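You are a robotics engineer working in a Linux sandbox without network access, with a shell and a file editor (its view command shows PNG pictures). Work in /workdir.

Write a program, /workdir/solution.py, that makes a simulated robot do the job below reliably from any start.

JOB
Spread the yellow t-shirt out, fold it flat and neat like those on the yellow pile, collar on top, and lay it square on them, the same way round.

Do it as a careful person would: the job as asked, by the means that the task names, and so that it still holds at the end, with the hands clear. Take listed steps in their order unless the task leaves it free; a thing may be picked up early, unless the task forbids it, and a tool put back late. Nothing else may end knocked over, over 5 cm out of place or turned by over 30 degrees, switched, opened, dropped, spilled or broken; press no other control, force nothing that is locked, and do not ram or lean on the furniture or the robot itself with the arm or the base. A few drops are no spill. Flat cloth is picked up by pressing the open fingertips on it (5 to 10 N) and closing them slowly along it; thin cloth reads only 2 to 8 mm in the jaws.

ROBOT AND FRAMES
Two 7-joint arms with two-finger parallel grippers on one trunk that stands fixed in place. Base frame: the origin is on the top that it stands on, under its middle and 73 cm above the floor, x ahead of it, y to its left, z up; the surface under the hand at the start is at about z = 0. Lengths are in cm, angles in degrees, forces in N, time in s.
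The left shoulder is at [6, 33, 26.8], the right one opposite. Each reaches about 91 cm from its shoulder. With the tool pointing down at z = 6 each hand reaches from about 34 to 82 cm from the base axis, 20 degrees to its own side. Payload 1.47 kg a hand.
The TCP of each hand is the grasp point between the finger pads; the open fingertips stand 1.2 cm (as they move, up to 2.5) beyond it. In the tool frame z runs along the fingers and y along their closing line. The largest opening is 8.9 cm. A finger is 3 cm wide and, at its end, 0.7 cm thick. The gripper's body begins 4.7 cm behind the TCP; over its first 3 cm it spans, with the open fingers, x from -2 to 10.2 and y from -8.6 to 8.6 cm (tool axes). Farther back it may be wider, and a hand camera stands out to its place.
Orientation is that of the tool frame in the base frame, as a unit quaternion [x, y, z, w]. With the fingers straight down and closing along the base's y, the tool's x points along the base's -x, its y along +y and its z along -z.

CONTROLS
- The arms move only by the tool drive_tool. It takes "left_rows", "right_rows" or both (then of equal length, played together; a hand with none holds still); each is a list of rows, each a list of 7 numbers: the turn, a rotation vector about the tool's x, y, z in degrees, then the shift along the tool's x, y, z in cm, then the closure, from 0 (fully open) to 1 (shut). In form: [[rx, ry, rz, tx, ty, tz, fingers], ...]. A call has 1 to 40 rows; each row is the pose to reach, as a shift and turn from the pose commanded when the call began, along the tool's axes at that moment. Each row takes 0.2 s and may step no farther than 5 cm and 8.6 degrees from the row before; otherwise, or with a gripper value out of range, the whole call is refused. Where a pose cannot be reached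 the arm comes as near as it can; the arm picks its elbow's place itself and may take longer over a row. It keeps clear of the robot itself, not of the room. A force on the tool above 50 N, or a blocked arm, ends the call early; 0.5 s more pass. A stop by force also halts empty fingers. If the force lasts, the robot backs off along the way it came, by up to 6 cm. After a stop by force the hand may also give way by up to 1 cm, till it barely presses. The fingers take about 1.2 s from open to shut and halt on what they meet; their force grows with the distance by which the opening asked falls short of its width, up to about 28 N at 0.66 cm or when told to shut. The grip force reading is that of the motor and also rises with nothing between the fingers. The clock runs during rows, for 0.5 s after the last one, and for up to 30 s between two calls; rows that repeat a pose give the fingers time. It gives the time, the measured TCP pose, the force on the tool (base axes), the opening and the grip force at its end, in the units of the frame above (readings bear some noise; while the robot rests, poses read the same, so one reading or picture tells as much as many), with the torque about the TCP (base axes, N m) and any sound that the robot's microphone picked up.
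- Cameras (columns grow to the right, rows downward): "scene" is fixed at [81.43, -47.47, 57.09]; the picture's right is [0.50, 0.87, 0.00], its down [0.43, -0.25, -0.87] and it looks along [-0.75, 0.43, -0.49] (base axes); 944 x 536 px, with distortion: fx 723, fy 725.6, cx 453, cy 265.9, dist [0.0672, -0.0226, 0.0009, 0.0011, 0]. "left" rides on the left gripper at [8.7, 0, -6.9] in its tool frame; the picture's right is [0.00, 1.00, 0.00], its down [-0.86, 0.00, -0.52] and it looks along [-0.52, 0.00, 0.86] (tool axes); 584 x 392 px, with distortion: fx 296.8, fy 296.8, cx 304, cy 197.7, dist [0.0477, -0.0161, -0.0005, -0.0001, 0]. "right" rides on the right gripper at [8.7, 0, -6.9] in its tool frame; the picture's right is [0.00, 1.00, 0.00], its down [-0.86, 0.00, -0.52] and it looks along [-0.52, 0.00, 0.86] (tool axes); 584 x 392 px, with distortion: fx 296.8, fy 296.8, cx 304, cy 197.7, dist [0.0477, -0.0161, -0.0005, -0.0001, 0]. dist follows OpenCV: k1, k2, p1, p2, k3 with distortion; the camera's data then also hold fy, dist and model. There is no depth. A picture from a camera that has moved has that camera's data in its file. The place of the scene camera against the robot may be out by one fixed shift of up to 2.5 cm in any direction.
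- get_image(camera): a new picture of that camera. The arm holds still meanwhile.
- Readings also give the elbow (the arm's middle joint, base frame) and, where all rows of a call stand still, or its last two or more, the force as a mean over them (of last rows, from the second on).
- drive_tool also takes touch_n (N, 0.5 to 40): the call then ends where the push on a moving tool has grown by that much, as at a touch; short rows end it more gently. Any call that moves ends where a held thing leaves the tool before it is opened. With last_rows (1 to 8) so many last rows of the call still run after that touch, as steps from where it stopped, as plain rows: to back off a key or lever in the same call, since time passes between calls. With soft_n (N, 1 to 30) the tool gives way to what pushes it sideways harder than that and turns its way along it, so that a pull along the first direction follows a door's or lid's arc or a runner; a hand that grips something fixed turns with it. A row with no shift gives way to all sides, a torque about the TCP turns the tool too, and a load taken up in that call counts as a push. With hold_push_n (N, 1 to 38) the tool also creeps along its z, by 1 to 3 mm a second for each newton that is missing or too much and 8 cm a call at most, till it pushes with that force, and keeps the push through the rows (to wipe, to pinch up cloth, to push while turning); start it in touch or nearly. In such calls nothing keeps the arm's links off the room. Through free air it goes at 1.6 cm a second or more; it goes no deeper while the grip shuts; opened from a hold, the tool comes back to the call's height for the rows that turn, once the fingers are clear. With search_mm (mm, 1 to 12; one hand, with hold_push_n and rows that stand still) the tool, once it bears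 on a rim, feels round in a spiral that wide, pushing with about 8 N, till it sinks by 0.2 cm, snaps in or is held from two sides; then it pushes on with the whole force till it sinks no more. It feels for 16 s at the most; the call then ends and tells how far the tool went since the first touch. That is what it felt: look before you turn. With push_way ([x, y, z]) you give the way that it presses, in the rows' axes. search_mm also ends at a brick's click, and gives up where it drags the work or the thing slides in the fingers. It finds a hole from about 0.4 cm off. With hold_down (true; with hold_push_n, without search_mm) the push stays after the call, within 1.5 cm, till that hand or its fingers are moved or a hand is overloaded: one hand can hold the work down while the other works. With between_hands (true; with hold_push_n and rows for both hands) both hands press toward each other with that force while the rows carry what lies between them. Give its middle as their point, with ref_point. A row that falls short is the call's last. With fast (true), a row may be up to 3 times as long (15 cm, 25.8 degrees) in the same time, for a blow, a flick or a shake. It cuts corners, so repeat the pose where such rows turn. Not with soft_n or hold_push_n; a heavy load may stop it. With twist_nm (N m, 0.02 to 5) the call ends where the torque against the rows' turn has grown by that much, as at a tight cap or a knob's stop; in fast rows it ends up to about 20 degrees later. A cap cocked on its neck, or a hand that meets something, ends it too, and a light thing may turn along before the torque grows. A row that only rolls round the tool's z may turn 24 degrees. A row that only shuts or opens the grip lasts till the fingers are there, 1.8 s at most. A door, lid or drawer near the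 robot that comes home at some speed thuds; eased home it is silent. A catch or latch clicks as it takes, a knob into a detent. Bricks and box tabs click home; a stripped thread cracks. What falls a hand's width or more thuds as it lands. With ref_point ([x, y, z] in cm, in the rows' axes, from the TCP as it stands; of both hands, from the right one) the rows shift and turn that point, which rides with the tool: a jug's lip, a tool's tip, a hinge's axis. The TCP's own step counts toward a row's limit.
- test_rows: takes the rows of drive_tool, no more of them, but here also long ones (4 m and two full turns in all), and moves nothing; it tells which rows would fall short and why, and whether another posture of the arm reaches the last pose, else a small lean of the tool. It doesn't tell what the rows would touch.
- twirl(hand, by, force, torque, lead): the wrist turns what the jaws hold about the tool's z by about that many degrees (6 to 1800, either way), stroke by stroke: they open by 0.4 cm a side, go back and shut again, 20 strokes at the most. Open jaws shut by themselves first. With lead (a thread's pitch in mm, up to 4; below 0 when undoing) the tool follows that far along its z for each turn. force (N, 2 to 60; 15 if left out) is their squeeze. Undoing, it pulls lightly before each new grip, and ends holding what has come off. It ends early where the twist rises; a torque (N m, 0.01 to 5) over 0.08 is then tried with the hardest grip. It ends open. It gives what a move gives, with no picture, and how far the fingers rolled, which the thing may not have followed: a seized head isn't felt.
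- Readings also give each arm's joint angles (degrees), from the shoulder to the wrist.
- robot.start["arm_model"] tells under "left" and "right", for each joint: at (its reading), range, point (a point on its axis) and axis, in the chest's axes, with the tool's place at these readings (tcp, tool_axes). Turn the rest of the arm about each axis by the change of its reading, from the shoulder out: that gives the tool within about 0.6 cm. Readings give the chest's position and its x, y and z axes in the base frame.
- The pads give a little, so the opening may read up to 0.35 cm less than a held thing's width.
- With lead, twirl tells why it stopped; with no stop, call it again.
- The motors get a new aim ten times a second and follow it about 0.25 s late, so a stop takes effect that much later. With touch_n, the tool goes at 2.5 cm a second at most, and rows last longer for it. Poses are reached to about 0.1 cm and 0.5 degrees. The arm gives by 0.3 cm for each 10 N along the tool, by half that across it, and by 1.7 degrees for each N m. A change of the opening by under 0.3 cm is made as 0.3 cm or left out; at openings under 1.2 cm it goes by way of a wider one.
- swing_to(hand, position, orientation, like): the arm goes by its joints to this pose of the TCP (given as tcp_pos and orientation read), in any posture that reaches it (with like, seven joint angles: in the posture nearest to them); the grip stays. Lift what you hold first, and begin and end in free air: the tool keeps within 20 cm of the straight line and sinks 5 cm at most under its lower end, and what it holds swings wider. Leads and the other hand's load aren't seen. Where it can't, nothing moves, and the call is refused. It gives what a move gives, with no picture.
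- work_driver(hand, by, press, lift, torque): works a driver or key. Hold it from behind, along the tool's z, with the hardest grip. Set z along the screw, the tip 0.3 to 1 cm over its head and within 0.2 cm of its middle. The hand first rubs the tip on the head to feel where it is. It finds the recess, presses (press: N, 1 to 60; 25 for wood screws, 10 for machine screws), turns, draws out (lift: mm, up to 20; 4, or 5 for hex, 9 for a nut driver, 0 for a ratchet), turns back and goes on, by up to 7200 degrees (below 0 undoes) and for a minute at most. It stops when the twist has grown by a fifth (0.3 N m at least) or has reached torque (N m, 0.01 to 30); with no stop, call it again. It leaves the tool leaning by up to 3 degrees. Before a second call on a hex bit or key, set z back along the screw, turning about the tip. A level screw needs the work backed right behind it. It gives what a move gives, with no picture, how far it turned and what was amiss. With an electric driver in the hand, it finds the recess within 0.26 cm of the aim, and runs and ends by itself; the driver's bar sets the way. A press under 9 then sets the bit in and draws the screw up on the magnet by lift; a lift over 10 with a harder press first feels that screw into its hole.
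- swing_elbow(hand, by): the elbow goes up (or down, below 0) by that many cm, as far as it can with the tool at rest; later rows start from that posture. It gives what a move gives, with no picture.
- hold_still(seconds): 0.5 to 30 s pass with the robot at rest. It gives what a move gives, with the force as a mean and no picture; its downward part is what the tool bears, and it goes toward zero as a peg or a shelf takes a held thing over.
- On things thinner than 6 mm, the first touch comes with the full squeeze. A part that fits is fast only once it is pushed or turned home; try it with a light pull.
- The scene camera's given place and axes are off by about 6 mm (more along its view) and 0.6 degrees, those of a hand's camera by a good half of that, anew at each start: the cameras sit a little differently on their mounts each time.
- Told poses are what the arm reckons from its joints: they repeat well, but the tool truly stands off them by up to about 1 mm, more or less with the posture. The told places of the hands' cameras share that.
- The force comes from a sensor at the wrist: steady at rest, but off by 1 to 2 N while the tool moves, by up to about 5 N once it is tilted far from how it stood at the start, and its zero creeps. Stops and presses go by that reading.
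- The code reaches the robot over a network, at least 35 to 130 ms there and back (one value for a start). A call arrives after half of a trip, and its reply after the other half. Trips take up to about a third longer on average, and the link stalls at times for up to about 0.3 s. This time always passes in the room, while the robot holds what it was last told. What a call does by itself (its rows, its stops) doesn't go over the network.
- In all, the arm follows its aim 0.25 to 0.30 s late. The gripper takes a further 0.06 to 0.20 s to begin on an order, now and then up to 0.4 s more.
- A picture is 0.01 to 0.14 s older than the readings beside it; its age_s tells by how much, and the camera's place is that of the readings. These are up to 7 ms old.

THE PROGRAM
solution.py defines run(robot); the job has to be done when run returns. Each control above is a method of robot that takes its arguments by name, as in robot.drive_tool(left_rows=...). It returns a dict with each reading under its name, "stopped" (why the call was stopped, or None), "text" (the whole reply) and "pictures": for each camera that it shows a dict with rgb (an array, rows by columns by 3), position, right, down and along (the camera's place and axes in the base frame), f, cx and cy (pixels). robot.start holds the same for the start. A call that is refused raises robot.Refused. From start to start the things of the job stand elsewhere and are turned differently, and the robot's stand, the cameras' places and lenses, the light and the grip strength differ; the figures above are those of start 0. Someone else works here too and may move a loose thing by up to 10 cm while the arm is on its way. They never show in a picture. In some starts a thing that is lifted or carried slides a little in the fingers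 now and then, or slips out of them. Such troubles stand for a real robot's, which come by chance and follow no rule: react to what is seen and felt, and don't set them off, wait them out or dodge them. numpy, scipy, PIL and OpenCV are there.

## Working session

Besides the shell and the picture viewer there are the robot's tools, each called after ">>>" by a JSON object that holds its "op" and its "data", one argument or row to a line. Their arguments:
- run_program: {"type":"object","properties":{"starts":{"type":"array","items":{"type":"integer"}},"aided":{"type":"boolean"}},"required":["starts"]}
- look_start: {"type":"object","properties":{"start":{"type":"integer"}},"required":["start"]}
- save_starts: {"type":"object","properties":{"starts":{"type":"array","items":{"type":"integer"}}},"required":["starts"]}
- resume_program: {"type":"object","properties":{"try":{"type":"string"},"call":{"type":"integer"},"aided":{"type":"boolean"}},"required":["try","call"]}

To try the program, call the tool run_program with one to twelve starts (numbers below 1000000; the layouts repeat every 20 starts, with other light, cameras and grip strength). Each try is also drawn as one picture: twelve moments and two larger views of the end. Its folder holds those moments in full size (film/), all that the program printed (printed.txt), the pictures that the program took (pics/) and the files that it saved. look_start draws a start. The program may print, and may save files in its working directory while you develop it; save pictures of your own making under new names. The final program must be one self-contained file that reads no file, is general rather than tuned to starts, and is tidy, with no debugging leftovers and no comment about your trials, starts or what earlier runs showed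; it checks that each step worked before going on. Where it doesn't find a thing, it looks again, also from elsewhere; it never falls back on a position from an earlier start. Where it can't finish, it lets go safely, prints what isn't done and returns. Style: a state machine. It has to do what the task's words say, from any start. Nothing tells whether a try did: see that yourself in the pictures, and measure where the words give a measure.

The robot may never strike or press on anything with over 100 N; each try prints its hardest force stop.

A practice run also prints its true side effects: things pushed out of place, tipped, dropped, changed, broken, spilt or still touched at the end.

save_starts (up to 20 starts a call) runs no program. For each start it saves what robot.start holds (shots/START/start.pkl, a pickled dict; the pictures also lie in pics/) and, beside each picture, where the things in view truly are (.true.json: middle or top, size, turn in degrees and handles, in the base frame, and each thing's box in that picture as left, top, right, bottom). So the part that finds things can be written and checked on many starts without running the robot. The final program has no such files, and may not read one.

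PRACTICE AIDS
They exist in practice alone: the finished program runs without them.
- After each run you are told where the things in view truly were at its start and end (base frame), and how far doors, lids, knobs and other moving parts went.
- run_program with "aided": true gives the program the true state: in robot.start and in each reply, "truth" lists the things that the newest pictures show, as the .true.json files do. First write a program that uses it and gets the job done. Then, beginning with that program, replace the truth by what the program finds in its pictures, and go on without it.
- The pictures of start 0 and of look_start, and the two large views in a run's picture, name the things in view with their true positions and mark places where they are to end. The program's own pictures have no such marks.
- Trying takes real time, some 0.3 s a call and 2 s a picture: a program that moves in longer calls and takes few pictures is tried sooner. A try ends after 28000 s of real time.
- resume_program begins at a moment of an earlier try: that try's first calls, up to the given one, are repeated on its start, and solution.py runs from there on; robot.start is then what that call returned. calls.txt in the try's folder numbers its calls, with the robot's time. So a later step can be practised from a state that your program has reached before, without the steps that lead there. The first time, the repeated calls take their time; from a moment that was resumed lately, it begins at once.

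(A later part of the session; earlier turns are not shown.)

```bash
cd /workdir && ls -la src w runs | head -120 && wc -l src/*
```

```text
runs:
total 280
drwxr-xr-x 70 agent agent 4096 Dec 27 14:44 .
drwxr-xr-x 12 agent agent 4096 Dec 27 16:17 ..
drwxr-xr-x  4 agent agent 4096 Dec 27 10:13 002_start0
drwxr-xr-x  4 agent agent 4096 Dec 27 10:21 003_start0
drwxr-xr-x  4 agent agent 4096 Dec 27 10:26 004_start0
drwxr-xr-x  4 agent agent 4096 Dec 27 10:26 004_start1
drwxr-xr-x  4 agent agent 4096 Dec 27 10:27 004_start5
drwxr-xr-x  4 agent agent 4096 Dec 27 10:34 005_start0
drwxr-xr-x  4 agent agent 4096 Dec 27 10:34 005_start11
drwxr-xr-x  4 agent agent 4096 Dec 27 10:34 005_start12
drwxr-xr-x  4 agent agent 4096 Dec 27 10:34 005_start2
drwxr-xr-x  4 agent agent 4096 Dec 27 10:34 005_start3
drwxr-xr-x  4 agent agent 4096 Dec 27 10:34 005_start5
drwxr-xr-x  4 agent agent 4096 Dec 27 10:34 005_start6
drwxr-xr-x  4 agent agent 4096 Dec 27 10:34 005_start7
drwxr-xr-x  4 agent agent 4096 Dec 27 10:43 006_start0
drwxr-xr-x  4 agent agent 4096 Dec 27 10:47 006_start11
drwxr-xr-x  4 agent agent 4096 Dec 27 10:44 006_start12
drwxr-xr-x  4 agent agent 4096 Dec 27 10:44 006_start2
drwxr-xr-x  4 agent agent 4096 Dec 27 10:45 006_start3
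drwxr-xr-x  4 agent agent 4096 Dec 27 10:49 006_start5
drwxr-xr-x  4 agent agent 4096 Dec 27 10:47 006_start6
drwxr-xr-x  4 agent agent 4096 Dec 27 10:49 006_start7
drwxr-xr-x  4 agent agent 4096 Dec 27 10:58 007_start0
drwxr-xr-x  4 agent agent 4096 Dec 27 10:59 007_start14
drwxr-xr-x  4 agent agent 4096 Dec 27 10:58 007_start4
drwxr-xr-x  4 agent agent 4096 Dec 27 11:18 008_start0
drwxr-xr-x  4 agent agent 4096 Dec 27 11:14 008_start1
drwxr-xr-x  4 agent agent 4096 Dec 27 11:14 008_start10
drwxr-xr-x  4 agent agent 4096 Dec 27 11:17 008_start14
drwxr-xr-x  4 agent agent 4096 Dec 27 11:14 008_start15
drwxr-xr-x  4 agent agent 4096 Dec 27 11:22 008_start2
drwxr-xr-x  4 agent agent 4096 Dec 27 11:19 008_start3
drwxr-xr-x  4 agent agent 4096 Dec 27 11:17 008_start4
drwxr-xr-x  4 agent agent 4096 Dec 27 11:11 008_start5
drwxr-xr-x  4 agent agent 4096 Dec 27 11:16 008_start8
drwxr-xr-x  4 agent agent 4096 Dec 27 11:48 009_start0
drwxr-xr-x  4 agent agent 4096 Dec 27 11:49 009_start1
drwxr-xr-x  4 agent agent 4096 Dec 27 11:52 009_start11
drwxr-xr-x  4 agent agent 4096 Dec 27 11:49 009_start14
drwxr-xr-x  4 agent agent 4096 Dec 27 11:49 009_start2
drwxr-xr-x  4 agent agent 4096 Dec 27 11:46 009_start3
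drwxr-xr-x  4 agent agent 4096 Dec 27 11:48 009_start4
drwxr-xr-x  4 agent agent 4096 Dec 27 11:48 009_start5
drwxr-xr-x  4 agent agent 4096 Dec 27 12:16 010_start2
drwxr-xr-x  4 agent agent 4096 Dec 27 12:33 011_start11
drwxr-xr-x  4 agent agent 4096 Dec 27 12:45 012_start2
drwxr-xr-x  4 agent agent 4096 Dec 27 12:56 013_start2
drwxr-xr-x  4 agent agent 4096 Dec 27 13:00 014_start14
drwxr-xr-x  4 agent agent 4096 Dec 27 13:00 014_start15
drwxr-xr-x  4 agent agent 4096 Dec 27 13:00 014_start2
drwxr-xr-x  4 agent agent 4096 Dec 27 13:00 014_start4
drwxr-xr-x  4 agent agent 4096 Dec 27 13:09 015_start2
drwxr-xr-x  4 agent agent 4096 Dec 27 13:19 016_start2
drwxr-xr-x  4 agent agent 4096 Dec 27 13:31 017_start2
drwxr-xr-x  4 agent agent 4096 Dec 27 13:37 018_start2
drwxr-xr-x  4 agent agent 4096 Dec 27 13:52 019_start2
drwxr-xr-x  4 agent agent 4096 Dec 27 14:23 020_start2
drwxr-xr-x  4 agent agent 4096 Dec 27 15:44 021_start0
drwxr-xr-x  4 agent agent 4096 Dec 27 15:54 021_start1
drwxr-xr-x  4 agent agent 4096 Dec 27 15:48 021_start10
drwxr-xr-x  4 agent agent 4096 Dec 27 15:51 021_start13
drwxr-xr-x  4 agent agent 4096 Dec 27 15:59 021_start14
drwxr-xr-x  4 agent agent 4096 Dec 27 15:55 021_start15
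drwxr-xr-x  4 agent agent 4096 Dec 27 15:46 021_start2
drwxr-xr-x  4 agent agent 4096 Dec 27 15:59 021_start3
drwxr-xr-x  4 agent agent 4096 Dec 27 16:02 021_start4
drwxr-xr-x  4 agent agent 4096 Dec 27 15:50 021_start5
drwxr-xr-x  4 agent agent 4096 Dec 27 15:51 021_start6
drwxr-xr-x  4 agent agent 4096 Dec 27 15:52 021_start8

src:
total 84
drwxr-xr-x  2 agent agent  4096 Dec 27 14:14 .
drwxr-xr-x 12 agent agent  4096 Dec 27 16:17 ..
-rw-r--r--  1 agent agent   943 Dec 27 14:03 a_head.py
-rw-r--r--  1 agent agent  6727 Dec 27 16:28 b_see.py
-rw-r--r--  1 agent agent  6753 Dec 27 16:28 c_shape.py
-rw-r--r--  1 agent agent  9692 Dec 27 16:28 d_move.py
-rw-r--r--  1 agent agent  4847 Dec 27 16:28 e_table.py
-rw-r--r--  1 agent agent 10136 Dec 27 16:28 f_cloth.py
-rw-r--r--  1 agent agent 24279 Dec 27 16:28 g_job.py

w:
total 6896
drwxr-xr-x  2 agent agent    4096 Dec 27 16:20 .
drwxr-xr-x 12 agent agent    4096 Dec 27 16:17 ..
-rw-r--r--  1 agent agent    5889 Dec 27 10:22 L.py
-rw-r--r--  1 agent agent    1497 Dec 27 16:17 cal.py
-rw-r--r--  1 agent agent     852 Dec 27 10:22 cam.py
-rw-r--r--  1 agent agent    1329 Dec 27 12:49 dbg.py
-rw-r--r--  1 agent agent    1184 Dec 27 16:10 dg.py
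-rw-r--r--  1 agent agent     481 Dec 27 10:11 e1.py
-rw-r--r--  1 agent agent    8081 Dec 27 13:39 e10.py
-rw-r--r--  1 agent agent     598 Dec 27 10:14 e2.py
-rw-r--r--  1 agent agent    1154 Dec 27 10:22 e3.py
-rw-r--r--  1 agent agent    4507 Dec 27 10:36 e4.py
-rw-r--r--  1 agent agent    5990 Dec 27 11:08 e5.py
-rw-r--r--  1 agent agent    6453 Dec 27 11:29 e6.py
-rw-r--r--  1 agent agent    6818 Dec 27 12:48 e7.py
-rw-r--r--  1 agent agent    7230 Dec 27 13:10 e8.py
-rw-r--r--  1 agent agent    6839 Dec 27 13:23 e9.py
-rw-r--r--  1 agent agent     542 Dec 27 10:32 ids.txt
-rw-r--r--  1 agent agent    2780 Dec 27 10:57 k1.py
-rw-r--r--  1 agent agent    1816 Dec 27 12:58 k2.py
-rw-r--r--  1 agent agent    2079 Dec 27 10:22 kin.py
-rwxr-xr-x  1 agent agent     211 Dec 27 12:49 lg.sh
-rw-r--r--  1 agent agent    3249 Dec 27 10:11 lib0.py
-rw-r--r--  1 agent agent       0 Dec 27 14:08 log.txt
-rw-r--r--  1 agent agent 3542919 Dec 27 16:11 m.png
-rw-r--r--  1 agent agent 3300612 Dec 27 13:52 m2.png
-rwxr-xr-x  1 agent agent     151 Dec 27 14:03 mk.sh
-rw-r--r--  1 agent agent    4940 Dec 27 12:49 mock.py
-rw-r--r--  1 agent agent    7843 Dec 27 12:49 mock2.py
-rw-r--r--  1 agent agent     774 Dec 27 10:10 mont.py
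-rw-r--r--  1 agent agent     638 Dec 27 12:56 o.py
-rw-r--r--  1 agent agent     586 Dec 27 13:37 p.py
-rw-r--r--  1 agent agent    1411 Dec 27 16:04 pe.py
   41 src/a_head.py
  150 src/b_see.py
  140 src/c_shape.py
  200 src/d_move.py
   91 src/e_table.py
  193 src/f_cloth.py
  469 src/g_job.py
 1284 total
```

```bash
cd /workdir && cat src/a_head.py src/b_see.py src/c_shape.py
```

```text
import cv2
import numpy as np
from scipy import ndimage, optimize
from scipy.spatial.transform import Rotation

HANDS = ("left", "right")
OTHER = {"left": "right", "right": "left"}
SIDE = {"left": 1.0, "right": -1.0}
FULL_WIDTH = 8.87


class Trouble(Exception):
    """A step did not work out; the state machine recovers from it."""


def unit(v):
    v = np.asarray(v, float)
    return v / max(np.linalg.norm(v), 1e-9)


def heading(v):
    return float(np.degrees(np.arctan2(v[1], v[0])))


def direction(degrees):
    return np.array([np.cos(np.radians(degrees)), np.sin(np.radians(degrees))])


def left_of(v):
    return np.array([-v[1], v[0]])


def near_angle(angle, reference, period=360.0):
    return reference + (angle - reference + period / 2) % period - period / 2


def tip_depth(width):
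    """How far the fingertips stand beyond the TCP at an opening."""
    return float(np.sqrt(5.5 ** 2 - (width / 2 - 0.89) ** 2) - 3.0)


# ---------------------------------------------------------------- seeing

PX = 4.0
MAP_X, MAP_Y = (-4.0, 84.0), (-70.0, 60.0)
GRID = np.stack(np.meshgrid(np.arange(MAP_X[1], MAP_X[0], -1 / PX),
                            np.arange(MAP_Y[1], MAP_Y[0], -1 / PX), indexing="ij"), -1)


def to_map(xy):
    xy = np.asarray(xy, float)
    return np.stack([(MAP_Y[1] - xy[..., 1]) * PX, (MAP_X[1] - xy[..., 0]) * PX], -1)


def from_map(uv):
    uv = np.asarray(uv, float)
    return np.stack([MAP_X[1] - uv[..., 1] / PX, MAP_Y[1] - uv[..., 0] / PX], -1)


def sample(field, xy):
    uv = to_map(xy)
    values = ndimage.map_coordinates(field, uv.reshape(-1, 2).T[::-1], order=1, mode="nearest")
    return values.reshape(uv.shape[:-1])


def disc(radius_px):
    size = 2 * int(round(radius_px)) + 1
    return cv2.getStructuringElement(cv2.MORPH_ELLIPSE, (size, size))


def grow(mask, cm):
    operation = cv2.dilate if cm > 0 else cv2.erode
    return operation(mask.astype(np.uint8), disc(abs(cm) * PX)) > 0


def paint(polygon):
    mask = np.zeros(GRID.shape[:2], np.uint8)
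    cv2.fillPoly(mask, [np.round(to_map(polygon) * 16).astype(np.int32)], 1, shift=4)
    return mask > 0


def area(mask):
    return float(np.count_nonzero(mask)) / PX ** 2


def blobs(mask, least=0.0):
    """The connected parts of a mask with at least that area, largest first."""
    labels, count = ndimage.label(mask)
    sizes = np.bincount(labels.ravel(), minlength=count + 1)[1:] / PX ** 2
    return [labels == i + 1 for i in np.argsort(-sizes) if sizes[i] >= least]


def outline(mask):
    contours, _ = cv2.findContours(mask.astype(np.uint8), cv2.RETR_EXTERNAL, cv2.CHAIN_APPROX_NONE)
    return from_map(max(contours, key=cv2.contourArea)[:, 0])


def depth_inside(mask):
    """Signed distance from the mask's edge in cm, positive inside."""
    inside = cv2.distanceTransform(mask.astype(np.uint8), cv2.DIST_L2, 5)
    outside = cv2.distanceTransform((~mask).astype(np.uint8), cv2.DIST_L2, 5)
    return np.where(mask, inside - 0.5, 0.5 - outside) / PX


class View:
    """A hand camera's picture, sorted into cloth, table and the rest."""

    def __init__(self, picture, finger_width=FULL_WIDTH):
        self.rgb = np.ascontiguousarray(picture["rgb"])
        self.place = np.array(picture["position"], float)
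        self.axes = np.array([picture["right"], picture["down"], picture["along"]], float)
        self.focal = np.array([picture["f"], picture.get("fy", picture["f"])], float)
        self.centre = np.array([picture["cx"], picture["cy"]], float)
        self.lens = np.array(picture.get("dist", np.zeros(5)), float)
        self.clear = ~self._fingers(finger_width)
        self._sort_colours()

    def _pixels(self, in_camera):
        flat = in_camera[..., :2] / np.maximum(in_camera[..., 2:], 1e-3)
        x, y = flat[..., 0], flat[..., 1]
        r2 = np.minimum(x * x + y * y, 2.5)
        k1, k2, p1, p2, k3 = self.lens
        gain = 1 + r2 * (k1 + r2 * (k2 + r2 * k3))
        bent = np.stack([x * gain + 2 * p1 * x * y + p2 * (r2 + 2 * x * x),
                         y * gain + 2 * p2 * x * y + p1 * (r2 + 2 * y * y)], -1)
        return bent * self.focal + self.centre

    def project(self, points):
        return self._pixels((np.asarray(points, float) - self.place) @ self.axes.T)

    def _fingers(self, width):
        mask = np.zeros(self.rgb.shape[:2], np.uint8)
        axes = np.array([[0, 1, 0], [-0.857, 0, -0.516], [-0.516, 0, 0.857]])
        tip = tip_depth(width)
        for side in (-1, 1):
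            for reach, z_range in ((1.0, (tip, -2.0)), (1.8, (-2.0, -5.0)), (4.0, (-4.0, -6.0))):
                box = np.array([[x, side * (width / 2 + y), z] for x in (-1.6, 1.6)
                                for y in (-0.1, reach) for z in z_range])
                corners = self._pixels((box - [8.7, 0, -6.9]) @ axes.T)
                cv2.fillConvexPoly(mask, cv2.convexHull(corners.astype(np.int32)), 1)
        return cv2.dilate(mask, disc(5)) > 0

    def _sort_colours(self):
        smooth = cv2.GaussianBlur(self.rgb, (0, 0), 0.8).astype(np.float32)
        r, g, b = smooth[..., 0], smooth[..., 1], smooth[..., 2]
        warm = (r - b) / (smooth.max(-1) + 12)
        green_share = (g - r) / np.maximum(b - r, 1)
        self.yellow = ((g - b > 0.64 * (r - b)) & (g < 1.12 * r + 4) & self.clear
                       & (warm > np.interp(g, [205, 240], [0.3, 0.06])))
        self.table = (warm < -0.035) & (green_share > 0.3) & (green_share < 1.5) & self.clear
        red = (r - g > 16) & (r - g > 0.52 * (r - b)) & (r - b > 30)
        violet = (b - g > 12) & (green_share < 0.25)
        self.rainbow = (red | violet) & self.clear
        self.glare = cv2.GaussianBlur((smooth.min(-1) > 215).astype(np.float32), (0, 0), 8)
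        tint = np.clip(-400 * warm, 0, 255).astype(np.uint8)
        self.pale = (tint < 0.55 * cv2.medianBlur(tint, 81)) & self.clear
        white = (smooth.min(-1) > 236) & ~self.yellow & ~self.table & self.clear
        if white.any():
            blueness = np.clip(100 + 4 * (b - r), 0, 255).astype(np.uint8)
            sure_table = cv2.morphologyEx(self.table.astype(np.uint8), cv2.MORPH_OPEN, disc(4)) > 0
            seeds = np.where(self.yellow, 1, np.where(sure_table, 2, 0)).astype(np.int32)
            seeds = cv2.watershed(np.dstack([blueness] * 3), seeds)
            self.yellow |= white & (seeds == 1)
            self.table |= white & (seeds == 2)

    def onto(self, image, z):
        """The image as a map of the level plane at height z."""
        uv = self.project(np.dstack([GRID, np.full(GRID.shape[:2], z)])).astype(np.float32)
        if image.dtype == bool:
            return cv2.remap(image.astype(np.uint8) * 255, uv[..., 0], uv[..., 1], cv2.INTER_LINEAR) > 127
        return cv2.remap(image, uv[..., 0], uv[..., 1], cv2.INTER_LINEAR)


class Map:
    """Several views of a level plane, each part from the view that shows it best."""

    def __init__(self, views, z):
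        costs = [np.linalg.norm(GRID - view.place[:2], axis=-1) / (view.place[2] - z)
                 + 1.5 * view.onto(view.glare, z) + 99 * ~view.onto(view.clear, z) for view in views]
        best = np.argmin(costs, axis=0)
        self.seen, self.bare, self.pale, self.yellow, self.rainbow = (
            np.choose(best, [view.onto(getattr(view, name), z) for view in views])
            for name in ("clear", "table", "pale", "yellow", "rainbow"))
        self.solid = grow(grow(self.seen & ~self.bare, -0.25), 0.25)

    def print_on(self, mask):
        """The places where the rainbow shows on a piece of cloth, or None."""
        rainbow = self.rainbow & grow(mask, -1.0)
        return GRID[rainbow] if area(rainbow) > 3.0 else None


# ---------------------------------------------------------------- shapes

class Frame:
    """A place and a heading on the table; a runs toward the collar, b to its left."""

    def __init__(self, origin, angle):
        self.origin = np.array(origin, float)
        self.angle = near_angle(float(angle), 0.0)
        self.axes = np.array([direction(angle), direction(angle + 90)])

    def at(self, ab):
        return self.origin + np.asarray(ab, float) @ self.axes

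    def local(self, xy):
        return (np.asarray(xy, float) - self.origin) @ self.axes.T


def mirrored(half):
    half = np.array(half, float)
    return np.vstack([half, (half * [1, -1])[-2:0:-1]])


def rim_points(polygon, spacing=1.0):
    """Points along a counter-clockwise polygon, and their outward normals."""
    points, normals = [], []
    for a, b in zip(polygon, np.roll(polygon, -1, 0)):
        count = max(1, int(round(np.linalg.norm(b - a) / spacing)))
        points += [a + (b - a) * (k + 0.5) / count for k in range(count)]
        normals += [-left_of(unit(b - a))] * count
    return np.array(points), np.array(normals)


def cover_points(polygon, spacing=3.0):
    """Points on the rim of a polygon and all over it."""
    polygon = np.array(polygon, np.float32)
    low, high = polygon.min(0), polygon.max(0)
    inner = [(a, b) for a in np.arange(low[0], high[0], 1.5 * spacing) for b in np.arange(low[1], high[1], 1.5 * spacing)
             if cv2.pointPolygonTest(polygon, (float(a), float(b)), False) > 0]
    return np.vstack([polygon, rim_points(polygon, spacing)[0], *inner])


HALF_LENGTH, HALF_WIDTH = 22.0, 16.15
SLEEVE, HEM = np.array([10.5, 25.1]), np.array([-HALF_LENGTH, HALF_WIDTH])
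SHIRT = mirrored([[20.4, 0], [20.8, 2.6], [22, 4.85], [20.7, 6.3], [18.1, 13.4], [14.8, 19.5], SLEEVE,
                  [2.8, 19.5], [4.6, HALF_WIDTH], HEM, [-HALF_LENGTH, 0]])
FOLD_LINE = 9.1
STRIP = mirrored([[20.4, 0], [20.8, 2.6], [22, 4.85], [20.7, 6.3], [19.7, FOLD_LINE], [-HALF_LENGTH, FOLD_LINE],
                  [-HALF_LENGTH, 0]])
PACKET = mirrored([[9.6, 0], [10, 2.6], [11.1, 4.85], [9.8, 6.3], [8.7, 9.1], [-10.4, 8.4], [-10.4, 0]])
PILE_TOP = 4.0
SHIRT_AREA = cv2.contourArea(SHIRT.astype(np.float32))


class Fit(Frame):
    """The pose in which a polygon's rim follows the most of a silhouette's edge."""

    def __init__(self, mask, polygon, angles=range(0, 360, 6)):
        self.mask, self.polygon = mask, polygon
        self.depth = depth_inside(mask)
        self.points, self.normals = rim_points(polygon)
        guesses = sorted((self._slide(angle) for angle in angles), reverse=True)[:10]
        super().__init__(*max((self._refine(*guess[1:]) for guess in guesses), key=self._score))
        self.share = float(self._follows(self).mean())

    def _slide(self, angle):
        step, half = int(PX), 38
        axes = Frame((0, 0), angle).axes
        kernel = np.zeros((2 * half + 1, 2 * half + 1), np.float32)
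        cv2.fillPoly(kernel, [np.round(half - (self.polygon @ axes)[:, ::-1]).astype(np.int32)], 0.04)
        for sign in (1, -1):
            cells = np.round(half - (self.points - 1.5 * sign * self.normals) @ axes).astype(int)
            np.add.at(kernel, (cells[:, 0], cells[:, 1]), sign)
        coarse = np.clip(0.5 + self.depth[::step, ::step] / 2, 0, 1).astype(np.float32)
        score = cv2.filter2D(coarse, -1, kernel, borderType=cv2.BORDER_CONSTANT)
        row, column = np.unravel_index(np.argmax(score), score.shape)
        return float(score[row, column]), *GRID[row * step, column * step], angle

    def _refine(self, x, y, angle):
        p = np.array([x, y, angle], float)
        for scale in (1.5, 0.6):
            p = optimize.least_squares(lambda q: sample(self.depth, Frame(q[:2], q[2]).at(self.points)), p,
                                       loss="arctan", f_scale=scale, x_scale=[1, 1, 3], max_nfev=15).x
        return p[:2], p[2]

    def _follows(self, frame):
        inner = sample(self.depth, frame.at(self.points - 1.2 * self.normals))
        outer = sample(self.depth, frame.at(self.points + 1.2 * self.normals))
        return (inner > 0) & (outer < 0) & (inner - outer > 1.4)

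    def _score(self, placing):
        frame = Frame(*placing)
        return self._follows(frame).sum() - 0.2 * area(self.mask & ~grow(paint(frame.at(self.polygon)), 1.0))

    def corner(self, ab, angle):
        """The point of the silhouette round a corner of the polygon that stands out farthest along a local heading."""
        rim = outline(self.mask)
        apart = np.linalg.norm(rim - self.at(ab), axis=1)
        return rim[np.argmax(rim @ direction(self.angle + angle) - 0.15 * apart - 3 * np.maximum(apart - 8, 0))]

    def edge(self, inside, angle):
        """Where the silhouette ends on the way from a place along a heading."""
        way = np.asarray(inside) + np.arange(0, 30, 0.1)[:, None] * direction(angle)
        on_cloth = np.nonzero(sample(self.depth, way) > 0)[0]
        if not len(on_cloth):
            raise Trouble("the cloth's edge is not where it should be")
        return way[on_cloth[np.argmax(np.diff(on_cloth, append=999) > 10)]]

    def centre_between_sides(self, stations):
        """Lays the frame's axis midway between the side edges at these stations; returns the widths there."""
        sides = np.array([[self.edge(self.at([a, 0]), self.angle + turn) for turn in (90, -90)] for a in stations])
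        slope, offset = np.polyfit(*self.local(sides.mean(1)).T, 1)
        Frame.__init__(self, self.at([0, offset]), self.angle + np.degrees(np.arctan(slope)))
        return np.linalg.norm(sides[:, 0] - sides[:, 1], axis=1)

    def excess(self, margin):
        """The area of the silhouette that lies farther than a margin outside the polygon."""
        return area(self.mask & ~grow(paint(self.at(self.polygon)), margin))

    def lack(self, margin):
        """The area farther than a margin inside the polygon that the silhouette leaves bare."""
        return area(~self.mask & grow(paint(self.at(self.polygon)), -margin))


def tips_of(mask):
    """The pointed places on a silhouette's edge as (place, bluntness), the sharpest first; a straight edge has 0.5."""
    edge = outline(mask)
    kernel = disc(3 * PX).astype(np.float32)
    bluntness = sample(cv2.filter2D(mask.astype(np.float32), -1, kernel / kernel.sum()), edge)
    tips = []
    for k in np.argsort(bluntness):
        if bluntness[k] < 0.48 and all(np.linalg.norm(edge[k] - place) > 5.0 for place, _ in tips):
            tips.append((edge[k], float(bluntness[k])))
    return tips


def pointing(mask, tip):
    """The heading in which a tip of a silhouette points."""
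    return heading(tip - GRID[mask & (np.linalg.norm(GRID - tip, axis=-1) < 4.5)].mean(0))
```

```bash
cd /workdir && cat src/d_move.py src/e_table.py src/f_cloth.py
```

```text
# ---------------------------------------------------------------- moving

def pose(xy, z, yaw, width, lean=(0.0, 0.0)):
    """TCP place, heading of the camera side, the way the fingers tip (degrees) and the opening."""
    return np.array([xy[0], xy[1], z, yaw, lean[0], lean[1], width], float)


def tip_pose(xy, z, yaw, width, lean=(0.0, 0.0)):
    """The pose that puts the middle between the fingertips at a place."""
    p = pose(xy, z, yaw, width, lean)
    p[:3] -= attitude(p).apply([0, 0, tip_depth(width)])
    return p


def changed(old, xy=None, z=None, width=None):
    new = np.array(old, float)
    for index, value in ((slice(0, 2), xy), (2, z), (6, width)):
        if value is not None:
            new[index] = value
    return new


def attitude(p):
    return (Rotation.from_rotvec([p[5], -p[4], 0.0], degrees=True)
            * Rotation.from_euler("xz", [180.0, p[3]], degrees=True))


class Chain:
    """An arm's joints: where they put its links, and the posture for a pose."""

    LINK_RADII = (6.5, 6.5, 6.0, 5.0, 5.0, 4.5)
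    HAND_BALLS = np.array([[8, 0, -7, 4.5], [0, 5, -5.5, 3.5], [0, -5, -5.5, 3.5], [0, 0, 0, 3.0]])

    def __init__(self, model, chest):
        self.rest, self.axis, self.limits, self.tool = (np.array(model[key], float) for key in ("at", "axis", "range", "tool_axes"))
        self.points = np.vstack([model["point"], model["tcp"]]) + chest
        self.points[4] -= self.axis[4] * (self.axis[4] @ (self.points[4] - self.points[3]))
        self.shoulder = self.points[1]
        self.sign = np.sign(self.axis[0, 2])

    def place(self, joints):
        """The points of the joints and the TCP, and the tool's axes as rows."""
        points, tool = self.points.copy(), self.tool
        spins = Rotation.from_rotvec(self.axis * (joints - self.rest)[:, None], degrees=True).as_matrix()
        for k in range(6, -1, -1):
            points[k + 1:] = points[k] + (points[k + 1:] - points[k]) @ spins[k].T
            tool = tool @ spins[k].T
        return points, tool

    def balls(self, joints):
        """Balls, as rows of x, y, z and radius, that cover the arm."""
        points, tool = self.place(joints)
        ends = [*points[1:7], points[7] - 5 * tool[2]]
        links = [np.c_[np.linspace(a, b, 7), np.full(7, r)] for a, b, r in zip(ends, ends[1:], self.LINK_RADII)]
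        return np.vstack([*links, np.c_[points[7] + self.HAND_BALLS[:, :3] @ tool, self.HAND_BALLS[:, 3]]])

    def posture(self, goal):
        """Joint angles that reach a pose with the elbow up and a little outward."""
        wanted = attitude(goal).as_matrix().T

        def error(joints):
            points, tool = self.place(joints)
            return np.r_[points[7] - goal[:3], 15 * (tool - wanted).ravel(), (joints[2] - 12) / 30]

        azimuth = heading(goal[:2] - self.shoulder[:2])
        low, high = self.limits.T + [[4], [-4]]
        guess = np.clip([self.sign * azimuth, 0, 12, 110, 0, 70, self.sign * (azimuth - goal[3])], low, high)
        return optimize.least_squares(error, guess, bounds=(low, high), x_scale=30, max_nfev=25).x


class Arms:
    """Both arms, moved through poses in the base frame."""

    def __init__(self, robot):
        self.robot = robot
        self.state = robot.start
        self.chain = {h: Chain(robot.start["arm_model"][h], robot.start["chest position"]) for h in HANDS}
        self.shoulder = {h: self.chain[h].shoulder[:2] for h in HANDS}
        self.asked_width = {h: FULL_WIDTH if self.width(h) > 1.5 else 0.0 for h in HANDS}

    def joints(self, hand):
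        return np.array(self.state[hand + "_joint angles"], float)

    def width(self, hand):
        return self.state[hand + "_grip_width"]

    def force(self, hand):
        return np.array(self.state[hand + "_ft_force"], float)

    def azimuth(self, hand, xy):
        return heading(np.asarray(xy)[:2] - self.shoulder[hand])

    def radius(self, hand, xy):
        return float(np.linalg.norm(np.asarray(xy)[:2] - self.shoulder[hand]))

    def now(self, hand):
        place = self.state[hand + "_tcp_pos"]
        axes = Rotation.from_quat(self.state[hand + "_orientation"])
        along = axes.apply([0, 0, 1])
        lean = unit(along[:2]) * np.degrees(np.arccos(np.clip(-along[2], -1, 1)))
        upright = Rotation.from_rotvec([-lean[1], lean[0], 0.0], degrees=True) * axes
        twist = -self.chain[hand].sign * self.joints(hand)[6]
        yaw = near_angle(heading(upright.apply([1, 0, 0])), self.azimuth(hand, place) + twist)
        return pose(place, place[2], yaw, self.asked_width[hand], lean)

    def wrist_span(self, hand, p):
        """How far a pose puts the wrist from the shoulder."""
        along = attitude(p).apply([0, 0, 1])
        offset = p[:3] - 24.7 * along - self.chain[hand].shoulder
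        return float(np.hypot(np.linalg.norm(np.cross(offset, along)) - 7.6, offset @ along))

    def reach(self, hand, xy, z, yaw, width=0.0, lean=(0.0, 0.0)):
        """Puts the fingertips at a place, with them tipped outward or inward as far as the arm asks for."""
        outward = direction(self.azimuth(hand, xy)) * (1 if self.radius(hand, xy) > 40 else -1)
        for extra in range(0, 80, 2):
            p = tip_pose(xy, z, yaw, width, lean + extra * outward)
            if 15.0 < self.wrist_span(hand, p) < 62.5:
                break
        return p

    def overlook(self, hand, xy, height, yaw=0.0):
        """The pose that puts the hand's camera that high over a place, looking straight down."""
        ahead = direction(yaw)
        return pose(np.asarray(xy) - 3.9 * ahead, height - 10.4, yaw, FULL_WIDTH, 31.0 * ahead)

    def gap(self, postures):
        """The room between the two arms at these joint angles."""
        a, b = (self.chain[h].balls(postures[h]) for h in HANDS)
        return float((np.linalg.norm(a[:, None, :3] - b[:, :3], axis=-1) - a[:, 3:] - b[:, 3]).min())

    def gap_at(self, poses):
        return self.gap({h: self.chain[h].posture(p) for h, p in poses.items()})

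    def order(self, goals):
        """Groups of hands to move one after the other, so that the arms keep best clear of each other."""
        ways = {h: [self.joints(h)] + [self.chain[h].posture(p) if h in goals else self.joints(h)
                                       for p in np.linspace(self.now(h), goals.get(h, self.now(h)), 5)[1:]] for h in HANDS}
        gaps = np.array([[self.gap({"left": a, "right": b}) for b in ways["right"]] for a in ways["left"]])
        plans = [(min(gaps.diagonal()) + 3, [HANDS]), (min(*gaps[:, 0], *gaps[-1]), [["left"], ["right"]]),
                 (min(*gaps[0], *gaps[:, -1]), [["right"], ["left"]])]
        return max(plans, key=lambda plan: min(plan[0], 12))[1]

    def ease(self, hand):
        """Brings an arm into its easiest posture for the pose that it has."""
        now = self.now(hand)
        posture = self.chain[hand].posture(now)
        if (np.abs(posture - self.joints(hand))[[2, 4]].max() > 20
                and self.gap({hand: posture, OTHER[hand]: self.joints(OTHER[hand])}) > 3):
            try:
                self.state = self.robot.swing_to(hand=hand, position=now[:3].tolist(),
                                                 orientation=attitude(now).as_quat().tolist(), like=posture.tolist())
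            except self.robot.Refused:
                pass

    def move(self, paths, step=4.8, turn=8.2, **options):
        """Drives the hands together through their lists of poses; a number in a list is a pause in rows."""
        paths = {h: path if isinstance(path, list) else [path] for h, path in paths.items()}
        at = {h: self.now(h) for h in paths}
        rows = {h: [] for h in paths}
        for index in range(max(map(len, paths.values()))):
            count, goal = 1, {}
            for h, path in paths.items():
                entry = path[index] if index < len(path) else 1
                goal[h] = at[h] if np.isscalar(entry) else entry
                change = goal[h] - at[h]
                count = max(count, entry if np.isscalar(entry) else 1,
                            int(np.ceil(np.linalg.norm(change[:3]) / step)),
                            int(np.ceil(self._turn_between(at[h], goal[h]) / turn)))
            for h in paths:
                rows[h] += [at[h] + (goal[h] - at[h]) * (k + 1) / count for k in range(count)]
            at = goal
        return self.play(rows, **options)

    @staticmethod
    def _turn_between(a, b):
        steps = [attitude(a + (b - a) * u) for u in np.linspace(0, 1, 7)]
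        return 6 * max(np.degrees((p.inv() * q).magnitude()) for p, q in zip(steps, steps[1:]))

    def play(self, rows, **options):
        total = len(next(iter(rows.values())))
        for first in range(0, total, 40):
            call = {}
            for h, poses in rows.items():
                start = self.now(h)
                back = attitude(start).inv()
                call[h + "_rows"] = [[*(back * attitude(p)).as_rotvec(degrees=True).tolist(),
                                      *back.apply(p[:3] - start[:3]).tolist(),
                                      float(np.clip(1 - p[6] / FULL_WIDTH, 0, 1))]
                                     for p in poses[first:first + 40]]
            self.state = self.robot.drive_tool(**call, **options)
            for h, poses in rows.items():
                self.asked_width[h] = poses[first:first + 40][-1][6]
            if self.state["stopped"]:
                return False
        return all(np.linalg.norm(self.now(h)[:3] - poses[-1][:3]) < 2.5 for h, poses in rows.items())

    def view(self, hand):
        return View(self.robot.get_image(camera=hand)["pictures"][hand], self.width(hand))


# ---------------------------------------------------------------- the table

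class Table:
    """What lies on the table, as seen from above by the hands' cameras."""

    def __init__(self, robot_feet):
        self.feet = np.any([np.linalg.norm(GRID - foot, axis=-1) < 7.5 for foot in robot_feet], axis=0)
        self.things = np.zeros(GRID.shape[:2], bool)
        self.top = self.pile = self.shirt = self.map = None
        self.failed_looks = 0

    def see(self, views):
        """Finds the pile, the loose t-shirt and the other things anew."""
        self.failed_looks += 1
        self.map = Map(views, 0.5)
        if self.top is None:
            self._find_top(Map(views, 0.0).bare)
        solid = self.map.solid & grow(self.top, -0.5) & ~self.feet
        self._find_pile(solid, Map(views, PILE_TOP))
        parts = blobs(ndimage.binary_fill_holes(solid) & ~grow(self.things, 0.5), 2.0)
        shirt = max(parts, key=lambda part: area(part & self.map.yellow), default=None)
        if shirt is None or area(shirt & self.map.yellow) < 60:
            self.shirt = None
            return
        self.shirt, self.failed_looks = shirt, 0
        self.things = grow(grow(solid & (self.things | ~grow(shirt, 1.5)) & ~shirt, -0.5), 0.5)
        for part in blobs(grow(grow(self.map.pale & self.top, -1.25), 1.25), 10.0):
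            if area(part) < 60 and not (part & grow(shirt, 1.0)).any():
                self.things |= part
        on_pile = grow(paint(self.pile.at(PACKET)), 1.0)
        self.room_to_pile = -depth_inside(on_pile)
        self.room_to_things = -depth_inside(self.things & ~grow(on_pile, 4.0))
        self.room_to_feet = -depth_inside(self.feet)

    def _find_top(self, bare):
        parts = blobs(grow(bare, -0.75), 1000.0)
        if not parts:
            raise Trouble("the table is not in view")
        self.top = paint(cv2.convexHull(outline(grow(parts[0], 0.75)).astype(np.float32))[:, 0])
        self.room_to_edge = depth_inside(self.top)
        self.far_edge = float(GRID[..., 0][self.top & (np.abs(GRID[..., 1]) < 5)].max())

    def _find_pile(self, solid, raised):
        """Takes the pile's pose wherever it stands free; while cloth touches it, the last pose holds."""
        parts = [part for part in blobs(solid, 250.0)
                 if area(part) < 600 and area(part & self.map.yellow) > 0.4 * area(part)
                 and (self.pile is None or np.linalg.norm(GRID[part].mean(0) - self.pile.origin) < 13)]
        fits = [(self.fit_packet(raised, part), part) for part in parts]
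        fits = [(fit, part) for fit, part in fits if fit and fit.share > 0.55]
        if fits:
            self.pile, part = max(fits, key=lambda pair: pair[0].share)
            self.things |= part
        elif self.pile is None:
            raise Trouble("the yellow pile is not in view")

    def room(self, xy, pile_margin=0.0, edge_margin=0.0):
        """The distance of places from whatever is in the way."""
        return np.min([sample(self.room_to_things, xy), sample(self.room_to_feet, xy) + 2.0,
                       sample(self.room_to_pile, xy) - pile_margin, sample(self.room_to_edge, xy) - edge_margin], axis=0)

    def can_pinch(self, xy):
        return ((sample(self.room_to_edge, xy) > 2.5) & (sample(self.room_to_pile, xy) > 2.5)
                & (sample(self.room_to_things, xy) > 2.5))

    def best_place(self, worth, angles):
        """The frame on the table that is worth most; worth(at, angle) rates all places at once."""
        places = GRID[::4, ::4][self.top[::4, ::4]]
        best = []
        for angle in angles:
            axes = Frame((0, 0), angle).axes
            values = worth(lambda ab: places[:, None] + np.atleast_2d(ab) @ axes, angle)
            best.append((values.max(), *places[np.argmax(values)], angle))
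        _, x, y, angle = max(best)
        return Frame((x, y), angle)

    def cloth_near(self, seen, place, without=False):
        """The silhouette of the yellow cloth that lies nearest to a place."""
        cloth = grow(grow(seen.solid & grow(self.top, -1.2) & ~(self.feet | without), 0.75), -0.75)
        parts = [part for part in blobs(grow(grow(ndimage.binary_fill_holes(cloth), -0.5), 0.5), 60.0)
                 if area(part & seen.yellow) > 0.4 * area(part)]
        return min(parts, key=lambda part: np.linalg.norm(GRID[part] - place, axis=1).min(), default=None)

    def fit_packet(self, seen, region):
        """The pose of the folded shirt that lies in a region with its print up; the print lies toward the fold."""
        mask = self.cloth_near(seen, GRID[region].mean(0), ~grow(region, 3.0))
        rainbow = None if mask is None else seen.print_on(mask)
        if rainbow is None:
            return None
        return Fit(mask, PACKET, heading(GRID[mask].mean(0) - rainbow.mean(0)) + np.arange(-40, 41, 4))


# ---------------------------------------------------------------- handling cloth

QUICK = dict(step=11.0, turn=21.0, fast=True)
HOVER = 15.0
TIP_WIDTH = 4.0
GAP = 0.4


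class Hands(Arms):
    """The arms' ways with cloth."""

    def go(self, paths, **options):
        if not self.move(paths, **options):
            raise Trouble("a move was cut short: " + str(self.state["stopped"] or "out of reach"))

    def follow(self, stations, **options):
        """Takes both hands through a list of stations: poses for both, or pauses in rows."""
        self.go({h: [s if np.isscalar(s) else s[h] for s in stations] for h in HANDS}, **options)

    def travel(self, goals):
        """Lifts the empty hands and takes them to poses in free air, each arm in its easiest posture."""
        low = {h: self.raised(h) for h in goals if self.now(h)[2] < HOVER - 4}
        if low:
            self.move(low)
        groups = [{h: goals[h] for h in group if h in goals} for group in self.order(goals)]
        if not all([self.move(group, **QUICK) for group in groups if group]):
            for hand in goals:
                self.ease(hand)
                self.move({hand: goals[hand]})
            self.go(goals)
        for hand in goals:
            self.ease(hand)

    def survey_pose(self, hand, shift=(0, 0)):
        return self.overlook(hand, np.add((35, 24) if hand == "left" else (31, -8), shift), 66 - shift[0])

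    def waiting_pose(self, hand):
        return self.reach(hand, (36, 52 * SIDE[hand]), 36, 20 * SIDE[hand], FULL_WIDTH)

    def raised(self, hand, z=HOVER):
        now = self.now(hand)
        return changed(now, z=max(z, now[2]))

    def pair(self, frame, a, half_span, z, lean=0.0, width=0.0):
        """The hands back to back on either side of a frame's axis, the fingers tipped against it."""
        return {h: self.reach(h, frame.at([a, half_span * SIDE[h]]), z, frame.angle + 90 * SIDE[h], width,
                              -lean * frame.axes[0]) for h in HANDS}

    def sideways(self, hand):
        """The yaw along the base's y that is nearest to the hand's own."""
        return 90.0 if self.now(hand)[3] > 0 else -90.0

    def camera_side(self, hand, stations):
        """The half turns to add to the headings at these (place, heading) stations, to spare the wrist."""
        def strain(offset):
            twists = [angle + offset - self.azimuth(hand, xy) for xy, angle in stations]
            return max(10 * (abs(t) - 140) for t in twists + [140]) + np.mean(np.abs(np.subtract(twists, 55 * SIDE[hand])))
        return min((-360, -180, 0, 180, 360), key=strain)

    def holds(self, hand):
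        return self.asked_width[hand] == 0 and self.width(hand) > 0.08

    def check_hold(self, hands=HANDS):
        for hand in hands:
            if not self.holds(hand):
                raise Trouble(f"the {hand} hand holds no cloth")

    def press(self, down, force=7.5):
        """Sets the fingertips down at these poses, with about that force."""
        self.go({h: changed(p, z=p[2] + 3.5) for h, p in down.items()})
        rest = {h: self.force(h)[2] for h in down}
        self.go({h: [changed(p, z=p[2] + 1.2), p, 1] for h, p in down.items()})
        for _ in range(3):
            error = {h: self.force(h)[2] - rest[h] - force for h in down}
            if max(map(abs, error.values())) < 4.0:
                break
            self.go({h: [changed(self.now(h), z=self.now(h)[2] + np.clip(e / 25, -0.35, 0.6)), 1]
                     for h, e in error.items()})

    def shut(self, sweeps):
        """Shuts the hands while each moves by its sweep."""
        now = {h: self.now(h) for h in sweeps}
        shares = (0.25, 0.5, 0.7, 1.0) if np.any(list(sweeps.values())) else ()
        if shares:
            self.go({h: [changed(p, xy=p[:2] + u * sweeps[h], width=max(p[6] * (1 - u), 1.3)) for u in shares]
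                     for h, p in now.items()})
        self.go({h: changed(self.now(h), width=0.0) for h in sweeps})

    def _pinch(self, down, inward, sweep=0.0, least=0.08):
        """Pinches at these poses; a hand that catches too little tries again farther in. Returns how far."""
        self.travel({h: self.reach(h, p[:2], HOVER - 2, p[3], p[6], p[4:6]) for h, p in down.items()})
        deeper = {h: 0.0 for h in down}
        for attempt in range(3):
            empty = [h for h in down if attempt == 0 or self.width(h) < least]
            if not empty:
                break
            if attempt:
                self.go({h: changed(self.now(h), width=down[h][6]) for h in empty})
                self.go({h: [changed(self.now(h), z=down[h][2] + 4), changed(down[h], z=down[h][2] + 4)] for h in empty})
                deeper.update({h: 0.8 * attempt for h in empty})
            self.press({h: changed(down[h], xy=down[h][:2] + deeper[h] * inward[h]) for h in empty})
            self.shut({h: sweep * inward[h] for h in empty})
        self.check_hold(down)
        return deeper

    def pinch_pose(self, hand, xy, z, yaw, width, lean=(0.0, 0.0)):
        """Both fingertips on the table; at the end of the arm's reach the hand tips about its closing line."""
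        away = direction(yaw) * np.sign(direction(yaw) @ (xy - self.shoulder[hand]))
        for extra in range(0, 15, 2):
            p = tip_pose(xy, z + 1.5 * np.sin(np.radians(extra)), yaw, width, lean + extra * away)
            if self.wrist_span(hand, p) < 63.5:
                break
        return p

    def pinch_tips(self, tips):
        """Pinches across a tip of the cloth, given for each hand as (place, outward heading, yaw)."""
        self._pinch({h: self.pinch_pose(h, xy, 0.05, yaw, TIP_WIDTH) for h, (xy, _, yaw) in tips.items()},
                    {h: -direction(out) for h, (_, out, _) in tips.items()})

    def pinch_edges(self, edges, layers, width, **options):
        """Gathers an edge of the cloth, given for each hand as (place, outward heading, yaw), between the pads.

        The outer finger stands on the table and the inner one on the cloth. Returns the length gathered.
        """
        tilt = 1.5 + 1.2 * layers
        z = (width / 2 + 0.7) * np.sin(np.radians(tilt)) - 0.1 - 0.03 * layers
        down = {h: self.pinch_pose(h, xy + (GAP - width / 2) * direction(out), z, yaw, width, -tilt * direction(out))
                for h, (xy, out, yaw) in edges.items()}
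        deeper = self._pinch(down, {h: -direction(out) for h, (_, out, _) in edges.items()}, **options)
        return {h: width - GAP + deeper[h] for h in edges}

    def pinch_top(self, hand, xy, z):
        """Pinches whatever cloth lies uppermost at a place, no lower than a height."""
        above = self.reach(hand, xy, z + 10, self.azimuth(hand, xy) + 55 * SIDE[hand], 6.0)
        self.travel({hand: above})
        self.move({hand: changed(above, z=above[2] - 10)}, step=0.5, touch_n=6.0)
        self.shut({hand: np.zeros(2)})
        self.check_hold([hand])

    def tip(self, hand):
        now = self.now(hand)
        return now[:3] + attitude(now).apply([0, 0, tip_depth(now[6])])

    def span(self):
        return float(np.linalg.norm(self.tip("left") - self.tip("right")))

    def stretch(self, most):
        """Draws the hands apart till the cloth is taut, and returns the span that leaves it just slack."""
        if most - self.span() < 1.0:
            return most
        left, right = self.now("left"), self.now("right")
        shift = unit(left[:2] - right[:2]) * (most - self.span()) / 2
        free = self.move({"left": changed(left, xy=left[:2] + shift), "right": changed(right, xy=right[:2] - shift)},
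                         step=0.4, touch_n=3.5)
        self.check_hold()
        return self.span() - (0.0 if free else 0.8)

    def let_go(self, hands):
        opened = {h: changed(self.now(h), width=TIP_WIDTH) for h in hands}
        self.go(opened)
        self.go({h: changed(p, z=max(p[2] + 6, HOVER)) for h, p in opened.items()})

    def brush_off(self, way, z, length=4.5):
        """Opens both hands and brushes the edge that they held outward along a heading, at a height."""
        tips, yaws = {h: self.tip(h) for h in HANDS}, {h: self.now(h)[3] for h in HANDS}
        self.go({h: changed(self.now(h), z=self.now(h)[2] + 0.3, width=3.0) for h in HANDS})
        self.follow([{h: self.reach(h, tips[h][:2] + along * direction(way), height, yaws[h], 3.0) for h in HANDS}
                     for along, height in ((0.5, z + 0.2), (length, z), (length + 0.7, z + 2.5))], step=2.0)
        self.go({h: self.reach(h, tips[h][:2] + length * direction(way), max(HOVER - 2, z + 8), yaws[h], 3.0) for h in HANDS})

    def fold(self, edges, targets, way, layers, width, height, lean):
        """Takes an edge of the cloth over, along a heading, so that it comes to lie at the targets."""
        along = direction(way)
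        yaws = {h: near_angle(way + 90, 90 * SIDE[h], 180) for h in HANDS}
        bite = self.pinch_edges({h: (edges[h], way + 180, yaws[h]) for h in HANDS}, layers, width)
        starts = {h: self.tip(h)[:2] for h in HANDS}
        shifts = {h: targets[h] - bite[h] * along - starts[h] for h in HANDS}
        self.follow([{h: self.reach(h, starts[h] + shifts[h] * (1 - np.cos(np.pi * u)) / 2,
                                    0.36 * np.linalg.norm(shifts[h]) * np.sin(np.pi * u) + (height + 0.6) * u,
                                    yaws[h], 0.0, -along * lean * max(0, 2 * u - 1)) for h in HANDS}
                     for u in np.linspace(0, 1, 11)[1:]] + [1], step=3.2)
        self.check_hold()
        self.brush_off(way, height)

    def drag(self, paths, z, step):
        """Slides cloth with the shut fingertips, along each hand's list of (place, yaw)."""
        self.travel({h: self.reach(h, path[0][0], HOVER - 2, path[0][1]) for h, path in paths.items()})
        poses = {h: [self.reach(h, xy, z, yaw) for xy, yaw in path] for h, path in paths.items()}
        self.go({h: [changed(p[0], z=p[0][2] + 1.0), p[0]] for h, p in poses.items()})
        self.move({h: [2, *p[1:], 1] for h, p in poses.items()}, step=step, hold_push_n=3.0)
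        self.go({h: self.raised(h) for h in paths})
```

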